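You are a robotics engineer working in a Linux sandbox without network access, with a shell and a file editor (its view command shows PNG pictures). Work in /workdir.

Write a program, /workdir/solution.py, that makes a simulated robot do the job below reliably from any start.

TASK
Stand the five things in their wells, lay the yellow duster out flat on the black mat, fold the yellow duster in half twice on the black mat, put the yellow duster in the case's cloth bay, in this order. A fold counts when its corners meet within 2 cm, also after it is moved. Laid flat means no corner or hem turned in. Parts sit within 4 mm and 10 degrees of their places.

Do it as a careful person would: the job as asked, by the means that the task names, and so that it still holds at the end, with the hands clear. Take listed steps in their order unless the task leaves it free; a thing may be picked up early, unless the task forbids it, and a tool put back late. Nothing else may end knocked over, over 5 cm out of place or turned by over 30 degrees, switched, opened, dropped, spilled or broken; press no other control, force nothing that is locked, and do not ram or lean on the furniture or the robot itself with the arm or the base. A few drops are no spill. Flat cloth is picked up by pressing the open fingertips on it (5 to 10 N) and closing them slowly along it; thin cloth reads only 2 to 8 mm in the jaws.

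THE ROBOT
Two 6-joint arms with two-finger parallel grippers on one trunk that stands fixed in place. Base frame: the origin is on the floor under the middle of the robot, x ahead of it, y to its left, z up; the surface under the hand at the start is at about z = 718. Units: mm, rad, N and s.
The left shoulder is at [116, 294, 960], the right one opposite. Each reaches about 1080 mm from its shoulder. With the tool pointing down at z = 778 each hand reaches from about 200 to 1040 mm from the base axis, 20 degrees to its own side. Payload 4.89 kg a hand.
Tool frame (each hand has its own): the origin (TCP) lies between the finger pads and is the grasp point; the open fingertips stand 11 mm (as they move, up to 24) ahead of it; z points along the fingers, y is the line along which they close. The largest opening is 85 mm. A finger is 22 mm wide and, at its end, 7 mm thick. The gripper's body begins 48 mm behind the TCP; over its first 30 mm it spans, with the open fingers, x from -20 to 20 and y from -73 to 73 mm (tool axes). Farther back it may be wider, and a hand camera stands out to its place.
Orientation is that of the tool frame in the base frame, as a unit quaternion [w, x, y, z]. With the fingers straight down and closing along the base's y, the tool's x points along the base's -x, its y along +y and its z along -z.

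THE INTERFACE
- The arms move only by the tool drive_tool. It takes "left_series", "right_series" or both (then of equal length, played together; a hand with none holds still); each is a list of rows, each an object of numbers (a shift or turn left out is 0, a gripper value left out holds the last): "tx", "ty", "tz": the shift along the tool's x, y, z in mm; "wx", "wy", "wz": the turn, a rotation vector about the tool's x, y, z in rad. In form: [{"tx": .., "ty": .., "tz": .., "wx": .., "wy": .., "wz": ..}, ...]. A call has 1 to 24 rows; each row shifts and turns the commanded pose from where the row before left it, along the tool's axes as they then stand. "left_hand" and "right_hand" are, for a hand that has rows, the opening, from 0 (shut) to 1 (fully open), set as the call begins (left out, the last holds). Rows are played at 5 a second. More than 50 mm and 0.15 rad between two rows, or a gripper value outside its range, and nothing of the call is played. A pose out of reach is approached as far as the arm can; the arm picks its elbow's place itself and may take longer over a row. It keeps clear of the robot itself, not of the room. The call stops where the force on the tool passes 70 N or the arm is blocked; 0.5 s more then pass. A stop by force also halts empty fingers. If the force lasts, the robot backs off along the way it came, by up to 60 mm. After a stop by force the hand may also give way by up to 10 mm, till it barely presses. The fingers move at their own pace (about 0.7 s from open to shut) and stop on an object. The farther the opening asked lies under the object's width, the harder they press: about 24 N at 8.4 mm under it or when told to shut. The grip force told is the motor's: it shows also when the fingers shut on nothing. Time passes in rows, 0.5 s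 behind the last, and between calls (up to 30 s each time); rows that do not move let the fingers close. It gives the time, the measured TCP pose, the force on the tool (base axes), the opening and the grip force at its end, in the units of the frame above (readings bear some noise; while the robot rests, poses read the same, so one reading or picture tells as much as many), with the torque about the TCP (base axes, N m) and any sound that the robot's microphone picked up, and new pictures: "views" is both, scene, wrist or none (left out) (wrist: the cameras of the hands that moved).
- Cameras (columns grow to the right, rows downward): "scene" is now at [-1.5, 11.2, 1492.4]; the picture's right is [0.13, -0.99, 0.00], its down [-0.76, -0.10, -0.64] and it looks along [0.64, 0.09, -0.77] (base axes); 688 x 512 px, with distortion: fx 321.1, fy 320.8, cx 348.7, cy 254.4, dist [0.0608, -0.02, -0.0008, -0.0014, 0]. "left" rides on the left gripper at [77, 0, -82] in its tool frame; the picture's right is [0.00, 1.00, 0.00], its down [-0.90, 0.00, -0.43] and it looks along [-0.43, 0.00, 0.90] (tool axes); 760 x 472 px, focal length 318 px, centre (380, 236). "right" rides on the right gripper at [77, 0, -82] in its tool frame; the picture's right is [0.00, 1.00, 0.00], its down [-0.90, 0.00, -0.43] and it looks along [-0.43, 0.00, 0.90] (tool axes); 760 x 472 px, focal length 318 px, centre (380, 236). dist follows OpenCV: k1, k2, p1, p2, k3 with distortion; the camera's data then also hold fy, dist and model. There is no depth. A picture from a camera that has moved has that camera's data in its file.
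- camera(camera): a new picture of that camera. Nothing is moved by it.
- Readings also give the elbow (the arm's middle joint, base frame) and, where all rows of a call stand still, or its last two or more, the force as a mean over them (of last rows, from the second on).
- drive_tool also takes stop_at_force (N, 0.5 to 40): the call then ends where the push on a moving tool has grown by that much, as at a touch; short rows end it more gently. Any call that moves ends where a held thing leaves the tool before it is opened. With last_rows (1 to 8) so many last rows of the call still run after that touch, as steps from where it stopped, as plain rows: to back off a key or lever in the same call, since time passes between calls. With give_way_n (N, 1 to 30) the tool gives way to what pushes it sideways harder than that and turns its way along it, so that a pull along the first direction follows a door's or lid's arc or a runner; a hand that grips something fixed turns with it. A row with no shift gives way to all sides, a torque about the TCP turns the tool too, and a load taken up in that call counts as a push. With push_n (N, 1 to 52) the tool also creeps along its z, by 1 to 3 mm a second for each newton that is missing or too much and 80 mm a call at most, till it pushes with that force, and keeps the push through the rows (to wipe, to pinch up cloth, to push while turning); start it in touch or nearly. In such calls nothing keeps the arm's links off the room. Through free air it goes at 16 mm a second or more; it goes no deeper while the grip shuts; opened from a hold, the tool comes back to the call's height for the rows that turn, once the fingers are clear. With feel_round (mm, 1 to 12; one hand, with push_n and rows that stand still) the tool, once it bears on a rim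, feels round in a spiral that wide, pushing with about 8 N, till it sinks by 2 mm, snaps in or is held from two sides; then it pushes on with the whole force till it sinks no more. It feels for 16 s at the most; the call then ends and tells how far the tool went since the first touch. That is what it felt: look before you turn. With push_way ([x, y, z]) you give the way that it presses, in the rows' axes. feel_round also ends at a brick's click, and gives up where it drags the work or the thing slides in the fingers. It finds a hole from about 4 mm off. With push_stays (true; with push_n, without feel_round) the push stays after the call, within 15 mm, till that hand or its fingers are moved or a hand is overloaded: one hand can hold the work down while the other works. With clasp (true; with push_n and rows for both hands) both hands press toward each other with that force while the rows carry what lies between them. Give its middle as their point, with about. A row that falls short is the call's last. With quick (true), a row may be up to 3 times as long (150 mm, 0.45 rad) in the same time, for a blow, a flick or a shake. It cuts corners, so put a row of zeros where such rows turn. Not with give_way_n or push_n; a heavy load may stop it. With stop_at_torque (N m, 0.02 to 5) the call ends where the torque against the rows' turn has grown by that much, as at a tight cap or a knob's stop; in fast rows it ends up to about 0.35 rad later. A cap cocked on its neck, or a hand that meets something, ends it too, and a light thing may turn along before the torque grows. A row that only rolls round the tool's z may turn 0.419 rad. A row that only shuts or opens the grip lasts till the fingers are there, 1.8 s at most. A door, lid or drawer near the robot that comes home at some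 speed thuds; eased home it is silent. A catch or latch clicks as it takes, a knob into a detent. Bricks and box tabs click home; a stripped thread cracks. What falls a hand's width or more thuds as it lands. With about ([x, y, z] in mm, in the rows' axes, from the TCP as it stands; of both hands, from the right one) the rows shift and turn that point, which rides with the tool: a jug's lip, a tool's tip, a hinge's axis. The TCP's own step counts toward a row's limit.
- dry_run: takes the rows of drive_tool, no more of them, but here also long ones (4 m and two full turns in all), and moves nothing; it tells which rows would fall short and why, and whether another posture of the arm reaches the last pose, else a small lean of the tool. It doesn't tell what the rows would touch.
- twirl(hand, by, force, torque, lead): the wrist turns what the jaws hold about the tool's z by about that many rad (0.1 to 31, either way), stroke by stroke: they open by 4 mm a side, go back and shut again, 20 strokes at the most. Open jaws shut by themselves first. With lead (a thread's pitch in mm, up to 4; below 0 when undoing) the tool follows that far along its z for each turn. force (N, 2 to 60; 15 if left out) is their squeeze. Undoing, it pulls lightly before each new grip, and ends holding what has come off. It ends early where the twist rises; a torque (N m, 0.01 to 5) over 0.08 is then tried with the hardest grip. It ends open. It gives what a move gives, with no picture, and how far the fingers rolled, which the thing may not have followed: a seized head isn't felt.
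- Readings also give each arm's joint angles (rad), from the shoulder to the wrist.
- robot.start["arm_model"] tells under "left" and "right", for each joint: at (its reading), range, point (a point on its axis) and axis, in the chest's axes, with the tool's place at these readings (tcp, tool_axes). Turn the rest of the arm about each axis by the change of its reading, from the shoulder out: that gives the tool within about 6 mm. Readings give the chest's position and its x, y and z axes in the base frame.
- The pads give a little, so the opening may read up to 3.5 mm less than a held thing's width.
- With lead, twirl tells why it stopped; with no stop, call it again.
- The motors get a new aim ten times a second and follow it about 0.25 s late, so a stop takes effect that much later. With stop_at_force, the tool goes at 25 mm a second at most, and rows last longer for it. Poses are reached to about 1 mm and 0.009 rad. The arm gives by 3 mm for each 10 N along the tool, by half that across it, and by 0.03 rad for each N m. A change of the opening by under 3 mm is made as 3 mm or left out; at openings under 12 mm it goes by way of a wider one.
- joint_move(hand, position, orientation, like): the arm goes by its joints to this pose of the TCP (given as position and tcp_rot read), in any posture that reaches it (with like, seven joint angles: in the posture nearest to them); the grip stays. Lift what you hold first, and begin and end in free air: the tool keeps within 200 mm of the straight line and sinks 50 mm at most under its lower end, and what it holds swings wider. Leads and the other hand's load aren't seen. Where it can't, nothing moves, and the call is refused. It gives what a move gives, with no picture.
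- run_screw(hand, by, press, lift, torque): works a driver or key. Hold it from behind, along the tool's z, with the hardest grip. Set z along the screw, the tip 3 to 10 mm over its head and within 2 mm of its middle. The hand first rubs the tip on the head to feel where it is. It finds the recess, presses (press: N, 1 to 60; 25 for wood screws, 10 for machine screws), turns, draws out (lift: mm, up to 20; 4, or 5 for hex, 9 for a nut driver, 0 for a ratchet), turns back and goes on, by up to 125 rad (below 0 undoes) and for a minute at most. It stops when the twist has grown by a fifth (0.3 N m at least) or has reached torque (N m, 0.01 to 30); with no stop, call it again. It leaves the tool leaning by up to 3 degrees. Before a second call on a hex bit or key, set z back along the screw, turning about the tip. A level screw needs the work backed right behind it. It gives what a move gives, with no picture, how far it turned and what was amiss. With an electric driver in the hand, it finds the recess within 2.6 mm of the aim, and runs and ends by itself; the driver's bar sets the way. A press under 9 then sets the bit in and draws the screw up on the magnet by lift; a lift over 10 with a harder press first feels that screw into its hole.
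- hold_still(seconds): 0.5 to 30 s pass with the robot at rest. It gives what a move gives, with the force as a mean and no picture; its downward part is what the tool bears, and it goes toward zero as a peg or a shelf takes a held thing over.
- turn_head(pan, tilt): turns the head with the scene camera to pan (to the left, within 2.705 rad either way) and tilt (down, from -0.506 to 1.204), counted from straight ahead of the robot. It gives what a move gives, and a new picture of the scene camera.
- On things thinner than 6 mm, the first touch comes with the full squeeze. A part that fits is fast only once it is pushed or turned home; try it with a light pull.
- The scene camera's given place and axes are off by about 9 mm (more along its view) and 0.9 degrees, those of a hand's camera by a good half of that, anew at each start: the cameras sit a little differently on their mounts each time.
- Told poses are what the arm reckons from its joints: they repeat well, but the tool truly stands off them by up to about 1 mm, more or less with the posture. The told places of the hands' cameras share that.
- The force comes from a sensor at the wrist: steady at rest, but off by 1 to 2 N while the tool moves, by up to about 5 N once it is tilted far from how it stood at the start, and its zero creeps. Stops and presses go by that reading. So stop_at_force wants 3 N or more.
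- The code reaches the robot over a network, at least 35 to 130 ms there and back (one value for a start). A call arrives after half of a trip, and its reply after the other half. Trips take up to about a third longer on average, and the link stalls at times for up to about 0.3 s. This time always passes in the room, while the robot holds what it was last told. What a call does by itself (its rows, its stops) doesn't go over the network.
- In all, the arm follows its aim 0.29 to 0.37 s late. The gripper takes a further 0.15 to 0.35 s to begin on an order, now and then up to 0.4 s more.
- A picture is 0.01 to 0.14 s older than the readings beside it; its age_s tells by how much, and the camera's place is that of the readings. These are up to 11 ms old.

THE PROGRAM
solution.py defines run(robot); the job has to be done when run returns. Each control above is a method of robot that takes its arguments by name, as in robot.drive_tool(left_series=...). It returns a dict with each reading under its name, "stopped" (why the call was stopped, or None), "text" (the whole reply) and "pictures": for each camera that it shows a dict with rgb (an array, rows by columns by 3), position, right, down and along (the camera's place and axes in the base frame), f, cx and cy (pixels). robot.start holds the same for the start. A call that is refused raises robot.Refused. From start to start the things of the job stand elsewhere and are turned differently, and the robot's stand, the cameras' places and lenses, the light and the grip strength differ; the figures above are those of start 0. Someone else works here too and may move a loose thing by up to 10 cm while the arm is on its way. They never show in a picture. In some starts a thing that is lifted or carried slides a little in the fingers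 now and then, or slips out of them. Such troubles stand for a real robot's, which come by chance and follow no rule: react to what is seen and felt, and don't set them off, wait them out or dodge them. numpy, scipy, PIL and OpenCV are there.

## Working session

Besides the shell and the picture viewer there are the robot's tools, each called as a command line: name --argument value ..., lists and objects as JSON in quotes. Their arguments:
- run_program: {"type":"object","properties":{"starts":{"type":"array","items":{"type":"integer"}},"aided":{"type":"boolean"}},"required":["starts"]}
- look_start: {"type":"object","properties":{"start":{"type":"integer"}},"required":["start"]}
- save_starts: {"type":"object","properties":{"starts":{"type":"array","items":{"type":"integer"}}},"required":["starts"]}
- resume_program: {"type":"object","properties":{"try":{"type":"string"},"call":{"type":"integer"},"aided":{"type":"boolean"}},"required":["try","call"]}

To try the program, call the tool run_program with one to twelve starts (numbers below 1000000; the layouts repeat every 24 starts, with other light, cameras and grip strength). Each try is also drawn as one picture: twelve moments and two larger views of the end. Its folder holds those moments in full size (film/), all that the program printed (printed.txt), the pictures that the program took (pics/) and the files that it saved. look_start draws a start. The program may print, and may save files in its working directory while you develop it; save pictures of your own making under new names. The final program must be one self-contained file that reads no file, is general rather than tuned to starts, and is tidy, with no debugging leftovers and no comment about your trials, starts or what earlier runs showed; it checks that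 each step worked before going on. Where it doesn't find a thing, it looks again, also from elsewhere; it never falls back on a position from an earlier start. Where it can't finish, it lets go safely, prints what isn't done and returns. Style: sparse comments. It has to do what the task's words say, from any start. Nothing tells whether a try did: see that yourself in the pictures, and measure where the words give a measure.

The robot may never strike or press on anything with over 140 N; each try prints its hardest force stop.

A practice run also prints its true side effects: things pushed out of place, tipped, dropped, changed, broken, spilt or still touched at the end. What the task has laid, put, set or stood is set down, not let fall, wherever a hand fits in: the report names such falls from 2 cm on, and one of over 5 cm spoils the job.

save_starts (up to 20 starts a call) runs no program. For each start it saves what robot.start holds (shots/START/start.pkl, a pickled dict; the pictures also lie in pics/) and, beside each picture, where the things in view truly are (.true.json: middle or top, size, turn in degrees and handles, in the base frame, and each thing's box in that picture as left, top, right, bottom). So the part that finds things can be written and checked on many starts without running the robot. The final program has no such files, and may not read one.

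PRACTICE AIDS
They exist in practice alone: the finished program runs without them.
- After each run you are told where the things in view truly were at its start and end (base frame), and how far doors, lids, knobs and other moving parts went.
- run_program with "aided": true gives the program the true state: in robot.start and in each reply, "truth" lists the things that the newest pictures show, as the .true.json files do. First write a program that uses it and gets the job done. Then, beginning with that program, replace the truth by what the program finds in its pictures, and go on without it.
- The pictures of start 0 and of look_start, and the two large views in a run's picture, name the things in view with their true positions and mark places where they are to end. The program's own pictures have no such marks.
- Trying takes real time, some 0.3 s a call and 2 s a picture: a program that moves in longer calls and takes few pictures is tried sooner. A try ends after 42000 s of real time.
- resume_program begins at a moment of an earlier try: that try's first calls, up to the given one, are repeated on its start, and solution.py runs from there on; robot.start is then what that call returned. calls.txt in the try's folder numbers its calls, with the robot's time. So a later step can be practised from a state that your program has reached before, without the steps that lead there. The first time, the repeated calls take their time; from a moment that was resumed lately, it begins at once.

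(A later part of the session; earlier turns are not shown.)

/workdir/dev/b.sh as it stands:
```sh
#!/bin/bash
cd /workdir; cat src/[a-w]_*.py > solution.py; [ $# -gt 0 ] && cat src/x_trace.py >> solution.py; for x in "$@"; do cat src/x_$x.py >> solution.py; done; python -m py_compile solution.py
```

```bash
cd /workdir && cat src/h_fold.py src/i_run.py
```

```text
# ---------------------------------------------------------------- handling the duster

PINCH_LEVEL = 26.0
# To lay hanging cloth down, the hands go along rows of: way still to go, height, lean where the reach calls for it.
# Drawn in over the table's edge, its tips can't be tucked under; elsewhere they have to meet the mat at a slant.
OVER_EDGE = [(415, 370, 0.9), (395, 280, 0.75), (315, 160, 0.45), (195, 85, 0.15), (0, 48, 0)]
AT_A_SLANT = [(415, 370, 0.9), (390, 335, 0.8), (250, 280, 0.6), (110, 115, 0.3), (50, 70, 0.1), (-25, 48, 0)]
# Ways to draw the duster out and what each is worth: bearing, and 1 if the held hem leads or -1 if it is turned over.
DRAWS = {(90, 1): 1.0, (180, 1): 1.0, (-90, 1): 0.85, (90, -1): 0.7, (180, -1): 0.7, (-90, -1): 0.6}
# Way beyond a corner and height of the shut fingertips as they pat it down.
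PAT = [(-45, 60), (-45, 13), (-45, 13), (-18, 11), (-8, 3), (-8, 2), (-8, 2), (-8, 2), (-8, 60)]
# Several layers are clamped where an end or a corner hangs over one of the table's edges.
EDGES = [Frame([TABLE[1], MAT[1], 0], 0.0), Frame([MAT[0], TABLE[2], 0], -np.pi / 2)]
# Rows of x from that edge, height, lean and opening for the fingertip that goes under them: to clamp them, to turn
# the halved duster's end over onto its far end, and to hoist the folded one. TOW runs along the bay's diagonal.
CLAMP = [(40, 30, 0.45, 76), (37, -25, 0.6, 76), (7, -45, 0.85, 76), (7, 4, 0.85, 76), (7, 4, 0.85, 50),
         (7, 4, 0.85, 25), (7, 4, 0.85, 0)]
FAR_END = -221
TURN_OVER = [(12, 70, 0.5, 0), (12, 130, 0.25, 0), (-48, 128, 0, 0), (FAR_END + 110, 95, -0.3, 0),
             (FAR_END + 51, 55, -0.3, 0), (FAR_END + 29, 26, -0.3, 0)]
HOIST = [(12, 70, 0.6, 0), (-10, 160, 0.5, 0), (-70, 270, 0.4, 0)]
DIAGONAL = -np.pi / 4
TOW = [(-135, 255, 0.6, 0), (-120, 212, 0.6, 0), (-42, 165, 0.6, 0), (12, 118, 0.6, 0), (48, 68, 0.5, 0),
       (77, 27, 0.45, 28)]

# facing is the angle from the open side to the end or corner that is clamped, aside the clamp's way from its middle.
Course = collections.namedtuple("Course", "facing overhang aside rows in_case")


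class Folder(Packer):
    """track is where the duster was last clamped; gathered points to the hem that the last pinch has shortened, and
    open_side is the bearing of the side where the hems of the first fold meet."""
    track, gathered, open_side, steps_done = EDGES[0], np.zeros(3), 0.0, 0

    def send(self, goals, grip=None):
        """Takes the hands to their poses, or to rest if they have none, in the order that works."""
        goals = {hand: goals.get(hand) or self.rest(hand) for hand in HANDS}
        for hands in ([self.hand, self.idle], [self.idle, self.hand], [self.hand, self.idle]):
            with contextlib.suppress(Trouble):
                if not any(self.travel(hand, *goals[hand], grip=grip) for hand in hands):
                    return
            for hand in hands:
                with contextlib.suppress(Trouble):
                    self.park(hand)
        raise Trouble("there is no free way for the hands")

    def floor(self, point):
        """Height over the table of what lies under a point of the bench frame."""
        return -self.clearance(self.bench.to_room([at_height(point, 0)]))[0]

    def make_room(self):
        try:
            self.park(self.idle)
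        except Trouble:
            self.send({})

    def see_cloth(self, target):
        self.make_room()
        views = [view for yaw in (2.0, 0, -2.0)
                 for view in self.look_from(self.hand, target, 470 if on_mat(target) else 380, np.pi / 2 + yaw, 0.05)]
        return Spread(views, self.bench, self.white, 3 + np.clip(self.floor(target), 0, BAY_FLOOR))

    def find_cloth(self, first=MAT):
        for target in (first, self.bench.to_local(self.case.origin), MAT, MAT + [0, 200, 0], np.array([0, -170, 0])):
            with contextlib.suppress(Trouble):
                spread = self.see_cloth(target)
                return spread if length(spread.middle - target) < 160 else self.see_cloth(spread.middle)
        raise Trouble("the duster is not to be seen")

    def hand_paths(self, hand, side, splays, rows):
        """Poses and joints with which a hand can follow one end of a line, with its camera outward or inward."""
        chain = self.chain[hand]
        for roll in (side > 0, side < 0):
            path = []
            for x, y, height, angle, span, lean in rows:
                splay = np.interp(height, (45, 100), splays)
                p = self.bench.to_room([x, y, height] + heading(angle) * (span / 2 + 18 * splay) * side)
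                rot = turn(UP * (self.bench.yaw + angle)) @ turn([lean, 0, 0]) @ turn([0, splay * side, 0])
                rot = rot @ facing(np.pi * roll)
                q = chain.solve(p, rot, margin=0.05)
                if q is None or q[2] < 0.25 or p[0] < 175 or path and np.abs(q - path[-1][2]).max() > 1:
                    break
                path.append((p, rot, q))
            else:
                yield path

    def paths(self, stations):
        """Ways for the hands to carry a line through stations: its middle (x, y), height, bearing, span and lean.

        A line with no span takes one hand. Two hands lean apart as far as their wrists need.
        """
        rows, obstacles = [stations[0]], self.obstacles()
        for first, last in zip(stations, stations[1:]):
            count = int(length(np.subtract(last, first) * [1, 1, 1, 150, 1, 150]) / 30) + 1
            rows += list(np.linspace(first, last, count + 1)[1:])
        rows.append(rows[-1] + [0, 0, 60, 0, 0, 0])
        teams = [(HANDS, splays) for splays in ((0, 0), (0.1, 0.1), (0.1, 0.2), (0.1, 0.3), (0.1, 0.42), (0.2, 0.42))]
        for team, splays in teams if rows[0][4] else [([self.hand], (0, 0)), ([self.idle], (0, 0))]:
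            for sides in ((-1, 1), (1, -1)):
                for paths in itertools.product(*(self.hand_paths(*end, splays, rows) for end in zip(team, sides))):
                    moments = ([self.balls(hand, *state, hand_balls(50)) for hand, state in zip(team, states)]
                               for states in zip(*paths))
                    if all(obstacles.gap(np.vstack(arms)) > 0 and own_gap(*arms) > 0 for arms in moments):
                        yield {hand: [state[:2] for state in path[:-1]] for hand, path in zip(team, paths)}

    def edge_path(self, track, course):
        """The least splay, and the poses, with which the hand clamps the cloth on a track and follows the course."""
        def reach(frame, x, height, lean, opening):
            for more in (0, 0.15, 0.3, 0.45) if height > 160 else (0,):
                axes = frame.axes @ turn([0, lean + more, 0])
                rot = axes @ turn([splay, 0, 0]) @ facing(np.pi / 2 + roll)
                p = frame.to_room([x, course.aside, height]) - rot[:, 2] * tip_reach(opening) - axes[:, 0] * opening / 2
                q = chain.solve(p, rot)
                if q is not None and q[2] > 0.3:
                    arm = self.balls(self.hand, p, rot, q, hand_balls(opening))
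                    return (p, rot, q) if obstacles.gap(arm) > -1 and own_gap(arm, idle) > -3 else None
            return None

        chain, obstacles, rest = self.chain[self.hand], self.obstacles(), self.rest(self.idle)
        idle = self.balls(self.idle, *rest, self.chain[self.idle].solve(*rest), hand_balls(85))
        rows = [(self.bench.beyond(track), *row) for row in CLAMP + course.rows]
        rows += [(self.case.beyond(Frame([0, 0, 0], DIAGONAL)), *row) for row in course.in_case]
        for splay, roll in itertools.product((0, 0.2, -0.2, 0.4, -0.4, 0.6, -0.6), (0, np.pi)):
            path = list(itertools.takewhile(bool, itertools.starmap(reach, rows)))
            if len(path) == len(rows) and np.abs(np.diff([q for _, _, q in path], axis=0)).max() < 2.9:
                return abs(splay), [state[:2] for state in path]
        return np.inf, None

    def press(self, paths, opening):
        """Presses the open fingertips on the cloth where the paths begin."""
        poses = {hand: path[0] for hand, path in paths.items()}
        self.send({hand: (p + UP * 70, rot) for hand, (p, rot) in poses.items()}, opening)
        self.follow({hand: [(p + UP * rise, rot) for rise in (12, 5, 0, 0, 0, 0)] for hand, (p, rot) in poses.items()},
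                    step=20)
        self.jaws(dict.fromkeys(poses, opening), rows=3, push_n=6)

    def let_go(self, hands, opening=44):
        self.jaws(dict.fromkeys(hands, opening), rows=4)
        self.follow({hand: [compose(self.pose(hand), (UP * -60, np.eye(3)))] for hand in hands}, step=25)

    def carry(self, paths, step):
        """Takes what the hands hold to the end of the paths, cutting tight corners, or else back to where it was."""
        places = np.array([[p for p, _ in path] for path in paths.values()])
        ahead = list(range(1, places.shape[1]))
        for _ in range(2):
            for cut in (0, 40, 80, 0):
                if not self.follow({hand: [path[i] for i in ahead] for hand, path in paths.items()}, step=step):
                    return
                gaps = length(places - [[self.pose(hand)[0]] for hand in paths]).max(axis=0)
                here, *ahead = ahead[gaps[ahead].argmin():]
                ahead = [i for i in ahead if gaps[i] > cut or i == ahead[-1]]
            ahead = list(range(here - 1, 0, -1))

    def shift(self, paths, opening, thickest, step):
        """Pinches the cloth and carries it along the paths. Returns the hands whose pinch was empty or too thick."""
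        self.press(paths, opening)
        self.jaws(dict.fromkeys(paths, 0), rows=5, push_n=6)
        poor = [hand for hand in paths if not 0.6 < self.width(hand) < thickest]
        if not poor:
            self.carry(paths, step)
        self.let_go(list(paths))
        return poor

    def axis(self, spread, course):
        """The line through the folded duster's middle, from its far end to the one that is to be clamped."""
        corners = spread.square()[0]
        middles = (corners + np.roll(corners, 1, axis=0)) / 2
        return max(((ends[i - 2], ends[i]) for ends in (middles, corners) for i in range(4)),
                   key=lambda line: unit(line[1] - line[0]) @ heading(self.open_side + course.facing))

    def slide_out(self, spread, size, track, course):
        """Presses on the folded duster and slides it till it hangs over the table's edge.

        track is a frame on that edge, in the bench frame. Returns the one on which the duster then truly lies.
        """
        for _ in range(4):
            far, near = self.axis(spread, course)
            angle = bearing(near - far)
            middle, goal = far + heading(angle) * size / 2, track.to_room([course.overhang - size / 2, 0, 0])
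            askew = wrap(angle - track.yaw)
            if np.all(np.abs((goal - middle) @ track.axes + UP * askew) < [4, 10, 0.06]):
                return Frame(far - heading(angle) * track.to_local(far)[0], angle)
            pivot = MAT if abs(askew) > 0.4 else middle
            legs = [(middle, askew), (pivot, askew), (pivot, 0), (goal + unit(goal - pivot) * 1.5, 0)]
            paths = next((paths for yaw in (track.yaw + np.pi / 2, track.yaw) for paths in self.paths(
                [(*p[:2], PINCH_LEVEL - 2, yaw + turned, 0, 0) for p, turned in legs])), None)
            if not paths:
                break
            self.press(paths, 60)
            self.follow({hand: [(at_height(p, self.pose(hand)[0][2]), rot) for p, rot in path]
                         for hand, path in paths.items()}, step=16, swing=0.11, push_n=6)
            self.open_side += sum(rotvec(self.pose(hand)[1] @ path[0][1].T)[2] for hand, path in paths.items())
            self.let_go(list(paths), 60)
            spread = self.find_cloth(goal)
        raise Trouble("the duster won't slide to the table's edge")

    def choose_track(self, spread, course, failed):
        """The handiest place on the table's edges from which the hand can follow the course."""
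        efforts = {}
        for edge, y in itertools.product(EDGES, np.arange(-105, 106, 21)):
            track = edge.beyond(Frame([0, y, 0], 0.0))
            splay = sum(self.edge_path(track.beyond(Frame([0, 15 * k, 0], 0.05 * k)), course)[0] for k in (-1, 0, 1))
            swing = abs(wrap(edge.yaw - self.open_side - course.facing)) * spread.share ** 2
            efforts[track] = (abs(track.to_local(spread.middle)[1]) + 130 * splay ** 2 + 500 * swing
                              + sum(200 for other in failed if length(other.origin - track.origin) < 50))
        return min(efforts.items(), key=lambda item: item[1])

    def clamp(self, spread, *courses):
        """Clamps all layers for the handiest of the courses. Returns the hand's path along it."""
        def stopped(i):
            return self.follow({self.hand: [path[i]] * 2}, step=12, grip={self.hand: CLAMP[i][3]})

        size, failed = length(np.subtract(*self.axis(spread, courses[0]))), []
        for _ in range(4):
            track, effort, course = min(((*self.choose_track(spread, course, failed), course) for course in courses),
                                        key=lambda choice: choice[1])
            if effort == np.inf:
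                break
            with contextlib.suppress(Trouble):
                self.track = self.slide_out(spread, size, track, course)
                if path := self.edge_path(self.track, course)[1]:
                    self.send({self.hand: path[0]}, CLAMP[0][3])
                    done = next((i for i in range(1, len(CLAMP)) if stopped(i)), len(CLAMP)) - 1
                    if CLAMP[done][3] == 0 and 0.6 < self.width(self.hand) < 8:
                        return path[done:]
                    for i in range(done, -1, -1):
                        stopped(i)
            failed.append(track)
            courses = [course._replace(overhang=course.overhang - 4) for course in courses]
            spread = self.find_cloth()
        raise Trouble("the duster could not be taken at the table's edge")

    def far_end_shift(self):
        """How far the end that lies on the mat has been drawn beyond its planned place."""
        planned = self.bench.beyond(self.track).beyond(Frame([FAR_END, 0, 0], 0.0))
        xs = np.arange(-50, 90)
        self.jaws({self.hand: 0})
        depth = cloth_depth(self.look(self.hand), planned.grid(xs, np.arange(-100, 100), 3), self.white, 0.15)[40:-40]
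        hem = xs[np.nonzero((depth[:, :-1] < 0) & (depth[:, 1:] > 0))[1]] + 0.5
        return planned.axes[:, 0] * (np.median(hem) if len(hem) > 40 else 0)

    def sweeps(self, spread, first, last, degrees, flip):
        """Paths that lift the duster by two holds on a hem, or by one, and draw it out over the mat."""
        a, b = (spread.ring[hold.index] + np.cross(UP, hold.along) * 8 for hold in (first, last))
        span, toward = length(b - a), np.radians(degrees)
        angle = bearing(b - a if span else first.along)
        end = angle + wrap(toward + flip * np.pi / 2 - angle)
        aside = (SIDE / 2 - MARGIN - span / 2) * (int(last.before_corner) - int(first.after_corner)) / 2 * (span > 0)
        drop = np.hypot(SIDE - 15, SIDE - MARGIN - span)
        level = PINCH_LEVEL + max(min(self.floor(a), self.floor(b)), 0)
        course = OVER_EDGE if degrees > 0 else AT_A_SLANT
        for leaning, short in ((0, 0), (flip, 0), (flip, -25), (0, 25), (0, 60)):
            beyond = (drop - 300) * 0.65 * (degrees > 0) - short
            places = [MAT + heading(end) * aside + heading(toward) * (130 + beyond - way) for way, _, _ in course]
            stations = [(*(a + b)[:2] / 2, height, angle, span, 0) for height in (level, level + 70)]
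            stations += [(*(spread.middle + MAT)[:2] / 2, drop + 40, angle, span, 0.3 * leaning),
                         (*places[0][:2], drop + 60, end, span, course[0][2] * leaning)]
            stations += [(*p[:2], z, end, span, lean * leaning) for p, (_, z, lean) in zip(places, course)][1:]
            yield from self.paths(stations)

    def shake_out(self, spread, shunned, draws):
        """Lifts and draws out the duster in the most promising way.

        Places where a pinch was poor are added to shunned; a draw that leaves it only nearly flat loses in worth.
        """
        def promise(choice):
            gaps = [length(spread.ring[hold.index] - place) for hold in choice[1:] for place in shunned]
            return choice[0] * (0.1 if min(gaps, default=99) < 25 else 1)

        tried, best = [], (0, None, None)
        for choice in sorted(spread.choices(), key=promise, reverse=True):
            _, first, last = choice
            if promise(choice) > best[0] and all(abs(first.index - i) + abs(last.index - k) > 20 for i, k in tried):
                tried.append((first.index, last.index))
                for draw, worth in sorted(draws.items(), key=lambda item: -item[1]):
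                    swing = wrap(np.radians(draw[0] + 90 * draw[1]) - bearing(first.along))
                    worth *= promise(choice) * (1 - abs(swing) / 15)
                    paths = worth > best[0] and next(self.sweeps(spread, first, last, *draw), None)
                    best = (worth, draw, paths) if paths else best
        _, draw, paths = best
        if not paths:
            raise Trouble("the duster is out of reach")
        thickest = 2.65 if len(shunned) < 2 and spread.share < 0.7 else 30
        before, places = list(shunned), {hand: self.bench.to_local(paths[hand][0][0]) * [1, 1, 0] for hand in paths}
        shunned += places.values()
        poor = self.shift(paths, 50, thickest, 45)
        shunned[:] = poor and before + [places[hand] for hand in poor]
        self.gathered = heading(np.radians(draw[0]))
        if spread.share > 0.85:
            draws[draw] *= 0.75
            draws.update({key: worth / max(draws.values()) for key, worth in draws.items()})

    def pat(self, corner, outward):
        """Pushes a corner that stands up outward and down."""
        paths = next(self.paths([(*(corner + outward * way + UP * (tip_reach(0) + height)),
                                  bearing(outward) + np.pi / 2, 0, 0) for way, height in PAT]), None)
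        if paths:
            with contextlib.suppress(Trouble):
                self.send({hand: path[0] for hand, path in paths.items()}, 0)
                self.carry(paths, 8)

    def fold(self, spread):
        """Lifts the flat duster by its middle line and lays it down doubled."""
        corners = spread.square()[0]
        middles = (corners + np.roll(corners, 1, axis=0)) / 2 + 2 * self.gathered
        lines = sorted([middles[::2], middles[1::2]], key=lambda line: abs(line[1] - line[0])[1])
        for over_edge, toward, way, aside, (a, b) in itertools.product(
                (True, False), (np.pi / 2, np.pi), (90, 55, 20), (0, 35, -35), lines):
            track = Frame(MAT + turn(UP * toward) @ [way, aside, 0], toward)
            edge = -inside(track.grid(-np.arange(900), [0]), TABLE).sum()
            course = [(edge - 50, 205), (edge - 45, 120), (edge + 40, 95)] if over_edge else [
                (edge + 30, 205), (edge + 35, 170), (edge + 150, 130)]
            course += [(-60, 62), (0, 42)]
            angle, span = bearing(b - a), length(b - a) - 40
            for swing in sorted((wrap(toward + side * np.pi / 2 - angle) for side in (-1, 1)), key=abs):
                stations = [(*(a + b)[:2] / 2, height, angle, span, 0) for height in (PINCH_LEVEL, course[0][1])]
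                stations += [(*track.to_room([x, 0, height]), angle + swing, span, 0) for x, height in course]
                for paths in self.paths(stations):
                    self.open_side = toward + np.pi
                    return self.shift(paths, 44, 6, 22)
        raise Trouble("the duster is out of reach")

    def fold_again(self, spread):
        """Takes the halved duster by one end, near its loose corners, and turns that over onto the other."""
        path = self.clamp(spread, *(Course(side * np.pi / 2, 30, -13 * side, TURN_OVER, []) for side in (-1, 1)))
        self.carry({self.hand: path[:4]}, 20)
        # A deeper hold draws the far end along and also lengthens the held end, so its shift counts twice.
        # The hold also puckers the end, which draws its corners in.
        shift = 2 * self.far_end_shift() + 5 * heading(self.bench.yaw + self.open_side)
        self.carry({self.hand: [(p + shift, rot) for p, rot in path[3:]]}, 20)
        self.let_go([self.hand])

    def stow(self, spread):
        """Lifts the folded duster by its four corners, so that they stay together, and draws it into the bay."""
        course = Course(wrap(self.open_side - self.track.yaw) / 2, 45, 0, HOIST, TOW)
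        self.carry({self.hand: self.clamp(spread, course)}, 18)
        self.let_go([self.hand], TOW[-1][3])

    def settle(self, spread):
        """Pats down the duster's corners in the bay. Tells whether it then lies there folded, with them together."""
        corners, stray = spread.square()
        within = inside(self.case.to_local(self.bench.to_room(spread.ring)), BAY).all()
        if not (within and spread.smooth() and stray < 18 and 0.215 < spread.share < 0.285):
            return False
        corner = Frame(at_height(corners[np.argmax(corners @ heading(DIAGONAL))], BAY_FLOOR + 3), DIAGONAL)
        self.pat(corner.to_room([-2, 0, 3]), heading(DIAGONAL))
        self.make_room()
        views = [view for yaw in (-0.8, 0, 0.8)
                 for view in self.look_from(self.hand, corner.to_room([-20, 0, 0]), 170, DIAGONAL + np.pi + yaw, 0.42)]
        return corner_gap(views, self.bench.beyond(corner), self.white) < 20

    def fold_and_stow(self):
        """Goes on from what each look shows, and begins anew from the flat duster where a step has gone wrong."""
        self.steps_done = 1
        made, troubles, shunned, draws, target = -1, 0, [], dict(DRAWS), MAT
        for looks_left in range(120, 0, -1):
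            spread = self.find_cloth(target)
            if curls := spread.curls():
                for corner in curls:
                    self.pat(corner, unit(corner - spread.middle))
                spread = self.find_cloth()
            folds, target = spread.folds(), MAT
            if made == 2 and self.settle(spread):
                return
            if made == 2 and looks_left < 20 or troubles > 7:
                break
            made = folds if folds is not None and folds <= made + 1 and on_mat(spread.ring).all() else -1
            self.steps_done = 2 + made
            try:
                if made < 0:
                    self.shake_out(spread, shunned, draws)
                elif made < 2:
                    draws = dict(DRAWS)
                    (self.fold_again if made else self.fold)(spread)
                else:
                    self.stow(spread)
                    target = self.bench.to_local(self.case.to_room([30, 0, 0]))
            except Trouble as trouble:
                print(f"Looking again: {trouble}.")
                troubles += 1
        raise Trouble("the duster won't lie as it should")


# ---------------------------------------------------------------- the job

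STEPS = ("stand the five things in their wells", "lay the duster flat", "fold the duster in half",
         "fold the duster again", "put the duster in its bay with its corners together")


def stand_clear(worker):
    """Sets down whatever the hands still hold, and takes them away from the work."""
    for hand in HANDS:
        with contextlib.suppress(Trouble, worker.robot.Refused):
            if worker.reading[hand + "_grip_force"] > 8:
                worker.move(hand, at_height(worker.pose(hand)[0], worker.bench.origin[2] + 40), stop_at_force=6)
                worker.let_go([hand], worker.width(hand) + 20)
    for hand in HANDS:
        with contextlib.suppress(Trouble, worker.robot.Refused):
            worker.park(hand)


def run(robot):
    worker = Folder(robot)
    try:
        worker.pack(worker.survey())
        worker.fold_and_stow()
        print("Done: the five things stand in their wells and the duster lies folded in its bay.")
    except (Trouble, robot.Refused) as trouble:
        print(f"Stopped: {trouble}. Not done: {'; '.join(STEPS[worker.steps_done:])}.")
    if worker.case:
        stand_clear(worker)
```

```bash
cd /workdir && dev/b.sh && awk 'length>120' solution.py; grep -c "pickle\|/workdir" solution.py; wc solution.py
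```

```text
0
  2031  13608 109489 solution.py
```

run_program --starts '[5048,5049,5050,5051,5052,5053,5054,5055,5056,5057,5058,5059]'

```text
start 5048: the program ran to its end; ended at 803 s after 341 calls; force stops 0; side effects: none; picture: runs/115_start5048/film.png
truly, at the start (base frame, mm): brass slide middle [916.0, 574.0, 749.0], turned 122.0 degrees; fret paste tin middle [745.0, 401.0, 751.0], turned -136.0 degrees; pocket tuner middle [822.0, 426.0, 754.0], turned 30.0 degrees; gloss cleaner bottle middle [898.0, 471.0, 774.0], turned 37.0 degrees; string oil bottle middle [625.0, 234.0, 765.0], turned -177.0 degrees; yellow duster middle [650.0, -35.0, 737.0], its own corners [[575.0, -93.0, 720.0], [655.0, -34.0, 724.0], [780.0, 26.0, 720.0], [629.0, -103.0, 720.0]], 30% lying open; black mat top [618.0, -60.0, 719.0], turned 50.0 degrees; case's cloth bay top [880.0, 196.0, 736.0], turned -130.0 degrees
truly, at the end (base frame, mm): brass slide middle [965.0, 315.0, 773.0], turned 63.0 degrees; fret paste tin middle [1011.0, 368.0, 763.0], turned -147.0 degrees; pocket tuner middle [940.0, 387.0, 766.0], turned 49.0 degrees; gloss cleaner bottle middle [1070.0, 320.0, 786.0], turned 37.0 degrees; string oil bottle middle [1024.0, 266.0, 777.0], turned -177.0 degrees; yellow duster middle [878.0, 198.0, 740.0], its own corners [[774.0, 188.0, 747.0], [776.0, 188.0, 742.0], [774.0, 194.0, 737.0], [786.0, 181.0, 745.0]], 26% lying open; black mat top [618.0, -60.0, 719.0], turned 50.0 degrees; case's cloth bay top [879.0, 196.0, 736.0], turned -130.0 degrees; plectrum middle [653.0, 815.0, 759.0], turned -92.0 degrees
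truly, parts that move: cassette winder crank turns from 0 (shut) to 360 (open) degrees: -0 at the start, -0 to -0 on the way, -0 at the end
Done: the five things stand in their wells and the duster lies folded in its bay.

start 5049: the program ran to its end; ended at 644 s after 290 calls; force stops 0; side effects: none; picture: runs/115_start5049/film.png
truly, at the start (base frame, mm): brass slide middle [736.0, 506.0, 766.0], turned -48.0 degrees; fret paste tin middle [958.0, 671.0, 744.0], turned 134.0 degrees; pocket tuner middle [695.0, 440.0, 759.0], turned -158.0 degrees; gloss cleaner bottle middle [593.0, 404.0, 766.0], turned 106.0 degrees; string oil bottle middle [811.0, 482.0, 770.0], turned 139.0 degrees; yellow duster middle [654.0, 95.0, 741.0], its own corners [[581.0, 72.0, 725.0], [646.0, 125.0, 729.0], [777.0, 127.0, 725.0], [638.0, 14.0, 725.0]], 32% lying open; black mat top [595.0, 69.0, 724.0], turned 48.0 degrees; case's cloth bay top [864.0, 318.0, 741.0], turned -132.0 degrees; care case job board middle [868.0, 409.0, 730.0], turned -132.0 degrees; coiled lead middle [881.0, -196.0, 1284.0], turned -132.0 degrees; care case middle [911.0, 370.0, 752.0], turned -132.0 degrees; coiled lead middle [895.0, -329.0, 1134.0], turned -42.0 degrees
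truly, at the end (base frame, mm): brass slide middle [952.0, 434.0, 778.0], turned -68.0 degrees; fret paste tin middle [1000.0, 486.0, 768.0], turned 113.0 degrees; pocket tuner middle [930.0, 508.0, 771.0], turned -132.0 degrees; gloss cleaner bottle middle [1058.0, 436.0, 790.0], turned 96.0 degrees; string oil bottle middle [1012.0, 384.0, 782.0], turned -176.0 degrees; yellow duster middle [856.0, 319.0, 744.0], its own corners [[758.0, 314.0, 746.0], [753.0, 317.0, 744.0], [754.0, 314.0, 743.0], [756.0, 314.0, 742.0]], 26% lying open; black mat top [595.0, 69.0, 724.0], turned 48.0 degrees; case's cloth bay top [864.0, 318.0, 741.0], turned -132.0 degrees
truly, parts that move: cassette winder crank turns from 0 (shut) to 360 (open) degrees: -0 at the start, -0 to -0 on the way, -0 at the end
Looking again: the tuner was missed.
Done: the five things stand in their wells and the duster lies folded in its bay.

start 5050: the program ran to its end; ended at 795 s after 332 calls; force stops 0; side effects: none; picture: runs/115_start5050/film.png
truly, at the start (base frame, mm): brass slide middle [833.0, 431.0, 733.0], turned 44.0 degrees; fret paste tin middle [880.0, 360.0, 753.0], turned 38.0 degrees; pocket tuner middle [695.0, 197.0, 756.0], turned 93.0 degrees; gloss cleaner bottle middle [795.0, 294.0, 776.0], turned 2.0 degrees; string oil bottle middle [788.0, 364.0, 755.0], turned 136.0 degrees; yellow duster middle [593.0, -149.0, 737.0], its own corners [[530.0, -212.0, 722.0], [581.0, -127.0, 722.0], [710.0, -83.0, 722.0], [586.0, -235.0, 722.0]], 28% lying open; black mat top [597.0, -132.0, 721.0], turned 44.0 degrees; case's cloth bay top [881.0, 99.0, 738.0], turned -136.0 degrees
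truly, at the end (base frame, mm): brass slide middle [977.0, 209.0, 775.0], turned 129.0 degrees; fret paste tin middle [1028.0, 259.0, 765.0], turned 138.0 degrees; pocket tuner middle [959.0, 285.0, 768.0], turned -136.0 degrees; gloss cleaner bottle middle [1082.0, 205.0, 788.0], turned -19.0 degrees; string oil bottle middle [1032.0, 156.0, 779.0], turned 116.0 degrees; yellow duster middle [883.0, 100.0, 742.0], its own corners [[781.0, 94.0, 739.0], [786.0, 98.0, 745.0], [777.0, 102.0, 742.0], [780.0, 92.0, 741.0]], 27% lying open; black mat top [597.0, -132.0, 721.0], turned 44.0 degrees; case's cloth bay top [881.0, 99.0, 738.0], turned -136.0 degrees; coiled lead middle [872.0, -549.0, 1131.0], turned -46.0 degrees; plectrum middle [712.0, 737.0, 761.0], turned -98.0 degrees; pick dish middle [724.0, 747.0, 766.0], turned 44.0 degrees
truly, parts that move: cassette winder crank turns from 0 (shut) to 360 (open) degrees: -0 at the start, -0 to -0 on the way, -0 at the end
Looking again: something has been moved.
Done: the five things stand in their wells and the duster lies folded in its bay.

start 5051: the program ran to its end; ended at 674 s after 301 calls; force stops 0; side effects: none; picture: runs/115_start5051/film.png
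truly, at the start (base frame, mm): brass slide middle [749.0, 698.0, 758.0], turned 139.0 degrees; fret paste tin middle [741.0, 602.0, 760.0], turned -162.0 degrees; pocket tuner middle [574.0, 479.0, 763.0], turned -37.0 degrees; gloss cleaner bottle middle [692.0, 657.0, 770.0], turned -143.0 degrees; string oil bottle middle [813.0, 781.0, 754.0], turned 9.0 degrees; yellow duster middle [584.0, 224.0, 744.0], its own corners [[509.0, 204.0, 729.0], [591.0, 231.0, 734.0], [735.0, 244.0, 729.0], [543.0, 126.0, 729.0]], 32% lying open; black mat top [519.0, 198.0, 728.0], turned 42.0 degrees; case's cloth bay top [812.0, 418.0, 745.0], turned -138.0 degrees; coiled lead middle [777.0, -229.0, 1138.0], turned -48.0 degrees; coiled lead middle [777.0, -95.0, 1288.0], turned -138.0 degrees
truly, at the end (base frame, mm): brass slide middle [912.0, 525.0, 782.0], turned 118.0 degrees; fret paste tin middle [965.0, 572.0, 772.0], turned 127.0 degrees; pocket tuner middle [898.0, 600.0, 775.0], turned 41.0 degrees; gloss cleaner bottle middle [1017.0, 516.0, 794.0], turned -164.0 degrees; string oil bottle middle [965.0, 469.0, 786.0], turned -107.0 degrees; yellow duster middle [809.0, 423.0, 748.0], its own corners [[702.0, 433.0, 752.0], [713.0, 435.0, 756.0], [706.0, 430.0, 746.0], [706.0, 430.0, 747.0]], 26% lying open; black mat top [519.0, 198.0, 728.0], turned 42.0 degrees; case's cloth bay top [812.0, 418.0, 745.0], turned -138.0 degrees; coiled lead middle [777.0, -229.0, 1138.0], turned -48.0 degrees
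truly, parts that move: cassette winder crank turns from 0 (shut) to 360 (open) degrees: -0 at the start, -0 to -0 on the way, -0 at the end
Done: the five things stand in their wells and the duster lies folded in its bay.

start 5052: the program ran to its end; ended at 613 s after 267 calls; force stops 0; side effects: none; picture: runs/115_start5052/film.png
truly, at the start (base frame, mm): brass slide middle [699.0, 383.0, 751.0], turned 160.0 degrees; fret paste tin middle [805.0, 353.0, 753.0], turned -38.0 degrees; pocket tuner middle [886.0, 566.0, 744.0], turned 89.0 degrees; gloss cleaner bottle middle [728.0, 332.0, 775.0], turned -155.0 degrees; string oil bottle middle [883.0, 448.0, 767.0], turned -28.0 degrees; yellow duster middle [613.0, -54.0, 739.0], its own corners [[553.0, -118.0, 721.0], [619.0, -45.0, 721.0], [722.0, 18.0, 721.0], [616.0, -136.0, 723.0]], 31% lying open; black mat top [597.0, -79.0, 721.0], turned 49.0 degrees; case's cloth bay top [862.0, 174.0, 738.0], turned -131.0 degrees; coiled lead middle [904.0, -473.0, 1131.0], turned -41.0 degrees; coiled lead middle [888.0, -340.0, 1281.0], turned -131.0 degrees; care case job board middle [864.0, 265.0, 727.0], turned -131.0 degrees
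truly, at the end (base frame, mm): brass slide middle [948.0, 291.0, 775.0], turned 151.0 degrees; fret paste tin middle [995.0, 344.0, 765.0], turned -17.0 degrees; pocket tuner middle [926.0, 365.0, 768.0], turned 48.0 degrees; gloss cleaner bottle middle [1054.0, 296.0, 787.0], turned -123.0 degrees; string oil bottle middle [1008.0, 243.0, 779.0], turned 1.0 degrees; yellow duster middle [859.0, 178.0, 741.0], its own corners [[758.0, 164.0, 740.0], [759.0, 163.0, 738.0], [759.0, 163.0, 745.0], [756.0, 167.0, 742.0]], 26% lying open; black mat top [597.0, -79.0, 721.0], turned 49.0 degrees; case's cloth bay top [862.0, 174.0, 738.0], turned -131.0 degrees; plectrum middle [643.0, 796.0, 760.0], turned -93.0 degrees; coiled lead middle [904.0, -473.0, 1131.0], turned -41.0 degrees; pick dish middle [654.0, 807.0, 766.0], turned 49.0 degrees
Done: the five things stand in their wells and the duster lies folded in its bay.

start 5053: the program ran to its end; ended at 631 s after 262 calls; force stops 0; side effects: none; picture: runs/115_start5053/film.png
truly, at the start (base frame, mm): brass slide middle [819.0, 769.0, 769.0], turned 144.0 degrees; fret paste tin middle [664.0, 574.0, 759.0], turned 18.0 degrees; pocket tuner middle [773.0, 643.0, 762.0], turned -24.0 degrees; gloss cleaner bottle middle [706.0, 699.0, 770.0], turned -59.0 degrees; string oil bottle middle [569.0, 562.0, 761.0], turned -159.0 degrees; yellow duster middle [561.0, 217.0, 747.0], its own corners [[486.0, 167.0, 728.0], [570.0, 226.0, 728.0], [679.0, 254.0, 728.0], [530.0, 159.0, 733.0]], 28% lying open; black mat top [519.0, 210.0, 727.0], turned 44.0 degrees; case's cloth bay top [805.0, 439.0, 744.0], turned -136.0 degrees; coiled lead middle [788.0, -209.0, 1137.0], turned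 -46.0 degrees; coiled lead middle [784.0, -75.0, 1287.0], turned -136.0 degrees
truly, at the end (base frame, mm): brass slide middle [901.0, 547.0, 781.0], turned 121.0 degrees; fret paste tin middle [953.0, 597.0, 771.0], turned 17.0 degrees; pocket tuner middle [886.0, 623.0, 774.0], turned 44.0 degrees; gloss cleaner bottle middle [1007.0, 542.0, 794.0], turned -59.0 degrees; string oil bottle middle [957.0, 494.0, 785.0], turned -178.0 degrees; yellow duster middle [800.0, 444.0, 748.0], its own corners [[700.0, 450.0, 747.0], [696.0, 458.0, 745.0], [699.0, 463.0, 749.0], [702.0, 452.0, 745.0]], 27% lying open; black mat top [519.0, 210.0, 727.0], turned 44.0 degrees; case's cloth bay top [805.0, 439.0, 744.0], turned -136.0 degrees
truly, parts that move: cassette winder crank turns from 0 (shut) to 360 (open) degrees: -0 at the start, -0 to -0 on the way, -0 at the end
Done: the five things stand in their wells and the duster lies folded in its bay.

start 5054: the program ran to its end; ended at 876 s after 362 calls; force stops 0; side effects: none; picture: runs/115_start5054/film.png
truly, at the start (base frame, mm): brass slide middle [685.0, 492.0, 748.0], turned 50.0 degrees; fret paste tin middle [902.0, 676.0, 744.0], turned -24.0 degrees; pocket tuner middle [708.0, 426.0, 753.0], turned -50.0 degrees; gloss cleaner bottle middle [602.0, 275.0, 736.0], turned -42.0 degrees; string oil bottle middle [596.0, 395.0, 752.0], turned -109.0 degrees; yellow duster middle [556.0, 22.0, 735.0], its own corners [[504.0, -52.0, 719.0], [566.0, -3.0, 730.0], [670.0, 103.0, 719.0], [574.0, -70.0, 719.0]], 30% lying open; black mat top [593.0, 56.0, 718.0], turned 48.0 degrees; case's cloth bay top [862.0, 305.0, 735.0], turned -132.0 degrees; coiled lead middle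 [894.0, -343.0, 1128.0], turned -42.0 degrees; coiled lead middle [880.0, -209.0, 1278.0], turned -132.0 degrees
truly, at the end (base frame, mm): brass slide middle [950.0, 421.0, 772.0], turned 90.0 degrees; fret paste tin middle [997.0, 474.0, 762.0], turned -5.0 degrees; pocket tuner middle [927.0, 495.0, 765.0], turned -132.0 degrees; gloss cleaner bottle middle [1056.0, 424.0, 784.0], turned 9.0 degrees; string oil bottle middle [1010.0, 372.0, 776.0], turned -118.0 degrees; yellow duster middle [861.0, 305.0, 739.0], its own corners [[761.0, 299.0, 747.0], [757.0, 300.0, 744.0], [760.0, 296.0, 737.0], [763.0, 294.0, 736.0]], 26% lying open; black mat top [593.0, 56.0, 718.0], turned 48.0 degrees; case's cloth bay top [862.0, 305.0, 735.0], turned -132.0 degrees
truly, parts that move: cassette winder crank turns from 0 (shut) to 360 (open) degrees: -0 at the start, -0 to -0 on the way, -0 at the end
Done: the five things stand in their wells and the duster lies folded in its bay.

start 5055: the program ran to its end; ended at 741 s after 312 calls; force stops 0; side effects: none; picture: runs/115_start5055/film.png
truly, at the start (base frame, mm): brass slide middle [891.0, 408.0, 761.0], turned -17.0 degrees; fret paste tin middle [1033.0, 489.0, 745.0], turned -138.0 degrees; pocket tuner middle [712.0, 217.0, 754.0], turned 1.0 degrees; gloss cleaner bottle middle [922.0, 521.0, 774.0], turned 57.0 degrees; string oil bottle middle [668.0, 255.0, 765.0], turned -170.0 degrees; yellow duster middle [635.0, -96.0, 737.0], its own corners [[563.0, -152.0, 720.0], [646.0, -70.0, 720.0], [760.0, -38.0, 720.0], [637.0, -181.0, 720.0]], 32% lying open; black mat top [635.0, -56.0, 719.0], turned 47.0 degrees; case's cloth bay top [909.0, 187.0, 736.0],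 turned -133.0 degrees
truly, at the end (base frame, mm): brass slide middle [1001.0, 300.0, 773.0], turned 12.0 degrees; fret paste tin middle [1049.0, 352.0, 763.0], turned -157.0 degrees; pocket tuner middle [979.0, 375.0, 766.0], turned 47.0 degrees; gloss cleaner bottle middle [1107.0, 300.0, 786.0], turned 47.0 degrees; string oil bottle middle [1057.0, 250.0, 777.0], turned -128.0 degrees; yellow duster middle [908.0, 184.0, 740.0], its own corners [[809.0, 178.0, 739.0], [808.0, 180.0, 737.0], [805.0, 186.0, 748.0], [804.0, 189.0, 748.0]], 26% lying open; black mat top [635.0, -56.0, 719.0], turned 47.0 degrees; case's cloth bay top [909.0, 187.0, 736.0], turned -133.0 degrees
truly, parts that move: cassette winder crank turns from 0 (shut) to 360 (open) degrees: -0 at the start, -0 to -0 on the way, -0 at the end
Done: the five things stand in their wells and the duster lies folded in its bay.

start 5056: the simulator could not run this start; take another

start 5057: the simulator could not run this start; take another

start 5058: the program ran to its end; ended at 726 s after 315 calls; force stops 0; side effects: none; picture: runs/115_start5058/film.png
truly, at the start (base frame, mm): brass slide middle [931.0, 609.0, 766.0], turned -31.0 degrees; fret paste tin middle [773.0, 580.0, 756.0], turned -134.0 degrees; pocket tuner middle [757.0, 481.0, 759.0], turned 110.0 degrees; gloss cleaner bottle middle [658.0, 453.0, 779.0], turned -144.0 degrees; string oil bottle middle [719.0, 406.0, 770.0], turned -63.0 degrees; yellow duster middle [637.0, 159.0, 741.0], its own corners [[566.0, 115.0, 725.0], [645.0, 170.0, 725.0], [772.0, 181.0, 725.0], [613.0, 62.0, 725.0]], 32% lying open; black mat top [601.0, 121.0, 724.0], turned 45.0 degrees;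 case's cloth bay top [883.0, 356.0, 741.0], turned -135.0 degrees; coiled lead middle [881.0, -293.0, 1134.0], turned -45.0 degrees; coiled lead middle [874.0, -159.0, 1284.0], turned -135.0 degrees
truly, at the end (base frame, mm): brass slide middle [976.0, 468.0, 778.0], turned 29.0 degrees; fret paste tin middle [1028.0, 517.0, 768.0], turned -144.0 degrees; pocket tuner middle [958.0, 542.0, 771.0], turned 45.0 degrees; gloss cleaner bottle middle [1082.0, 464.0, 791.0], turned -134.0 degrees; string oil bottle middle [1033.0, 415.0, 782.0], turned -14.0 degrees; yellow duster middle [879.0, 356.0, 744.0], its own corners [[780.0, 351.0, 748.0], [776.0, 357.0, 748.0], [775.0, 353.0, 744.0], [777.0, 356.0, 742.0]], 27% lying open; black mat top [601.0, 121.0, 724.0], turned 45.0 degrees; case's cloth bay top [883.0, 356.0, 741.0], turned -135.0 degrees
truly, parts that move: cassette winder crank turns from 0 (shut) to 360 (open) degrees: -0 at the start, -0 to -0 on the way, -0 at the end
Done: the five things stand in their wells and the duster lies folded in its bay.

start 5059: the simulator could not run this start; take another
```

```bash
cd /workdir; cp solution.py dev/solution_115.py; rm -rf dev/src_115; cp -r src dev/src_115; ls -d runs/115*; for s in 5056 5057 5059; do ls -la runs/115_start$s 2>/dev/null | head; cat runs/115_start$s/printed.txt 2>/dev/null; tail -3 runs/115_start$s/calls.txt 2>/dev/null; done; df -h /workdir | tail -1; du -sh runs
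```

```text
runs/115_start5048
runs/115_start5049
runs/115_start5050
runs/115_start5051
runs/115_start5052
runs/115_start5053
runs/115_start5054
runs/115_start5055
runs/115_start5056
runs/115_start5057
runs/115_start5058
runs/115_start5059
total 152
drwxr-xr-x   4 agent agent   4096 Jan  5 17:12 .
drwxr-xr-x 286 agent agent  12288 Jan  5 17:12 ..
drwxr-xr-x   2 agent agent  20480 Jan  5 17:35 .link
drwxr-xr-x   2 agent agent   4096 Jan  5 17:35 pics
-rw-r--r--   1 agent agent     51 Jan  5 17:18 printed.txt
-rw-r--r--   1 agent agent 109489 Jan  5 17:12 solution.py
Looking again: the tuner slipped from the fingers.
total 148
drwxr-xr-x   4 agent agent   4096 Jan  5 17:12 .
drwxr-xr-x 286 agent agent  12288 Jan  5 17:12 ..
drwxr-xr-x   2 agent agent  20480 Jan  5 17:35 .link
drwxr-xr-x   2 agent agent   4096 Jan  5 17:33 pics
-rw-r--r--   1 agent agent      0 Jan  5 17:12 printed.txt
-rw-r--r--   1 agent agent 109489 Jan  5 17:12 solution.py
total 148
drwxr-xr-x   4 agent agent   4096 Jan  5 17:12 .
drwxr-xr-x 286 agent agent  12288 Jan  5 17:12 ..
drwxr-xr-x   2 agent agent  20480 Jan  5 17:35 .link
drwxr-xr-x   2 agent agent   4096 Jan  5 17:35 pics
-rw-r--r--   1 agent agent      0 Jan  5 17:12 printed.txt
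-rw-r--r--   1 agent agent 109489 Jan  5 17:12 solution.py
/dev/vda        252G   26G   56G  32% /
22G	runs
```

View /workdir/runs/115_start5048/film.png

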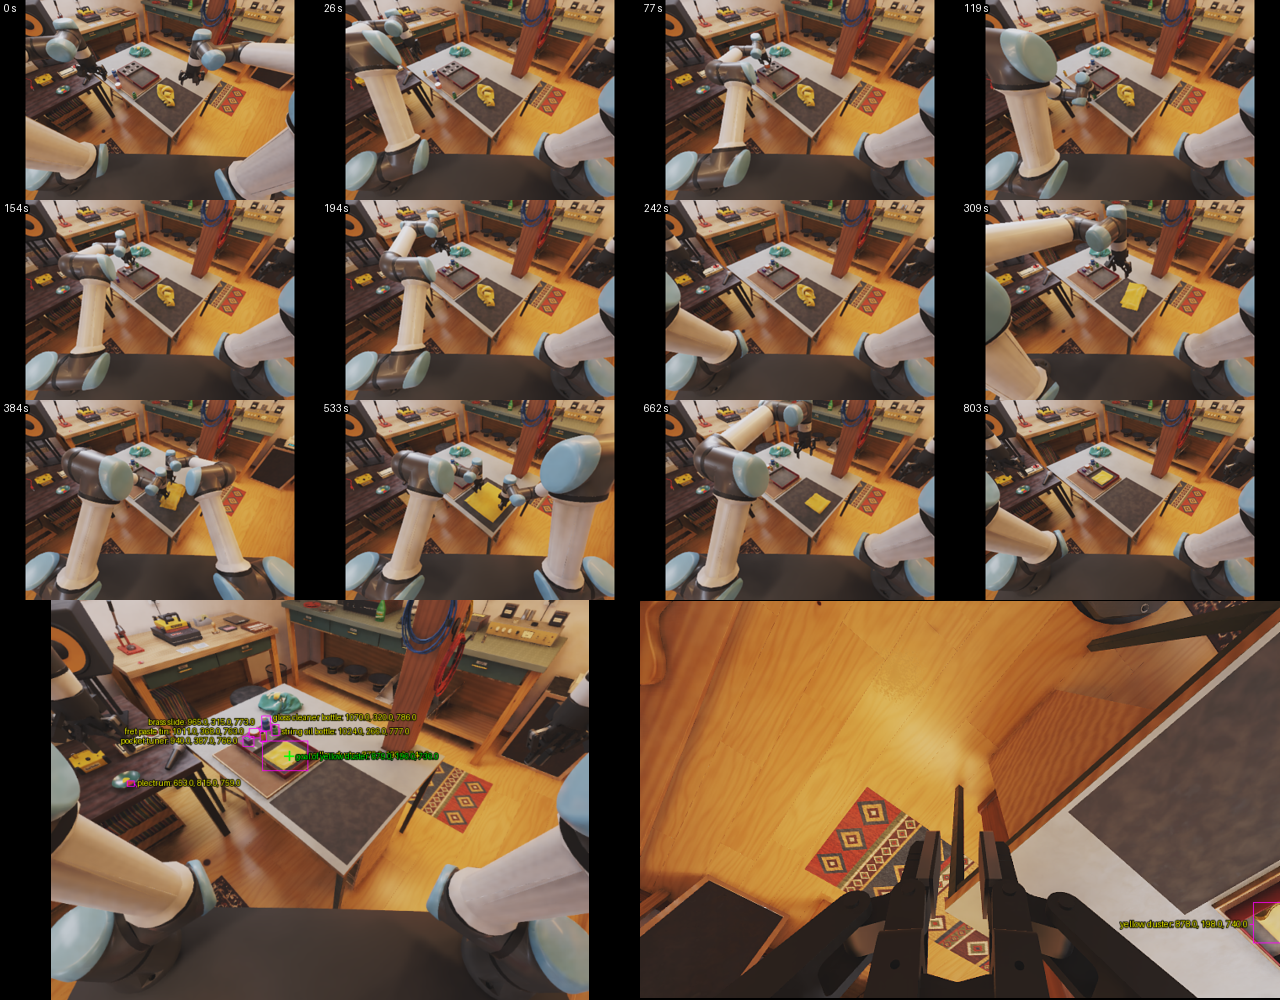

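```bash
cd /workdir && for s in 5048 5049 5050 5051 5052 5053 5054 5055 5056 5057 5058 5059; do echo $s $(ls runs/115_start$s/pics/*.png | wc -l) $(ls -lt --time-style=+%T runs/115_start$s/pics | sed -n 2p | awk '{print $6,$7}'); done; cat dev/pc.py; cat dev/t82.py; free -g; ps aux | sort -k4 -r | head -8
```

```text
5048 60 00:00:00 000_left.json
5049 55 00:00:00 000_left.json
5050 61 00:00:00 000_left.json
5051 54 00:00:00 000_left.json
5052 48 00:00:00 000_left.json
5053 47 00:00:00 000_left.json
5054 65 00:00:00 000_left.json
5055 56 00:00:00 000_left.json
5056 74 00:00:00 000_left.json
5057 53 00:00:00 000_left.json
5058 56 00:00:00 000_left.json
5059 64 00:00:00 000_left.json
# pc.py run cols from step : contact sheet of the program's own pictures
import sys,glob,cv2,json,numpy as np
run,cols,a,b,step=sys.argv[1],*map(int,sys.argv[2:6]);w=1280//cols
calls=[l.split() for l in open('runs/%s/calls.txt'%run) if 'camera' in l]
fs=sorted([f for f in glob.glob('runs/%s/pics/*.png'%run) if '000_' not in f.split('/')[-1][:4]],key=lambda f:int(f.split('/')[-1].split('_')[0]))
assert len(fs)==len(calls),(len(fs),len(calls))
ims=[]
for i in range(a,min(b,len(fs)),step):
    im=cv2.imread(fs[i])[:400,130:630];im=cv2.resize(im,(w,w*4//5),interpolation=cv2.INTER_AREA);cv2.putText(im,'%d c%s'%(i,calls[i][0]),(2,11),0,.4,(255,255,255));ims.append(im)
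while len(ims)%cols: ims.append(ims[0]*0)
cv2.imwrite('dev/m1.png',np.vstack([np.hstack(ims[i:i+cols]) for i in range(0,len(ims),cols)]))
exec(open('/workdir/dev/lib.py').read())
rows=[]
for run in sys.argv[1:]:
    w,pic=replay(run);i=12;ims=[]
    def aim(v): return w.bench.to_local(v.on_level(v.centre,w.bench.origin[2]))
    while i<w.n-2 and len(ims)<34:
        V=[pic(k) for k in (i,i+1,i+2)];A=np.array([aim(v) for v in V]);H=[w.bench.to_local(v.place)[2] for v in V]
        if length(A-A.mean(0)).max()<75 and (ims or A[:,0].min()>250) and min(H)>290:
            im=V[1].sample(V[1].smooth,Frame(w.bench.to_room(A.mean(0)),w.bench.yaw).grid(*[np.linspace(-1,1,88)*s*(230 if A[0,0]>200 else 140) for s in (1,-1)],4))[...,::-1].astype(np.uint8).copy()
            cv2.putText(im,str(i) if ims else run[-4:],(2,11),0,.4,(255,255,255));ims.append(im);i+=3
        else: i+=1
    ims+=[ims[0]*0]*(-len(ims)%17);rows+=[np.hstack(ims[k:k+17]) for k in range(0,len(ims),17)]
cv2.imwrite('dev/m1.png',np.vstack(rows))
               total        used        free      shared  buff/cache   available
Mem:               3           0           3           0           0           3
Swap:              0           0           0
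USER       PID %CPU %MEM    VSZ   RSS TTY      STAT START   TIME COMMAND
root         1  0.3  0.3  68484 15604 ?        S<Ll Jan03  10:03 /process_api --firecracker-init --addr 0.0.0.0:2024 --max-ws-buffer-size 32768 --block-local-connections --log-vsock-port 5002 --control-vsock-port 5001 --listen-vsock-port 2024 --tcp-readiness-only --auth-required
agent    23789  0.0  0.1   7112  4236 ?        R    17:35   0:00 ps aux
agent      451  0.0  0.1   6028  5092 ?        Ss   Jan03   0:01 bash /dev/fd/3
agent    23790  0.0  0.0  16020  3588 ?        S    17:35   0:00 sort -k4 -r
agent    23791  0.0  0.0   7696  3236 ?        S    17:35   0:00 head -8
```

```bash
cd /workdir && cat > dev/t86.py <<'E'
import sys,glob,cv2,numpy as np
rows=[]
for run in sys.argv[1:]:
    fs=sorted([f for f in glob.glob('runs/%s/pics/*.png'%run) if '000_' not in f.split('/')[-1][:4]],key=lambda f:int(f.split('/')[-1].split('_')[0]))
    idx=list(range(len(fs)-1,-1,-3))[:16][::-1];ims=[]
    for i in idx:
        im=cv2.imread(fs[i])[:400,130:630];im=cv2.resize(im,(160,128),interpolation=cv2.INTER_AREA);cv2.putText(im,'%s %d'%(run[-4:],i),(2,11),0,.4,(255,255,255));ims.append(im)
    ims+=[ims[0]*0]*(16-len(ims));rows+=[np.hstack(ims[:8]),np.hstack(ims[8:])]
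cv2.imwrite('dev/m1.png',np.vstack(rows))
E
python dev/t86.py 115_start5056 115_start5057 115_start5059
```

```text
(no output)
```

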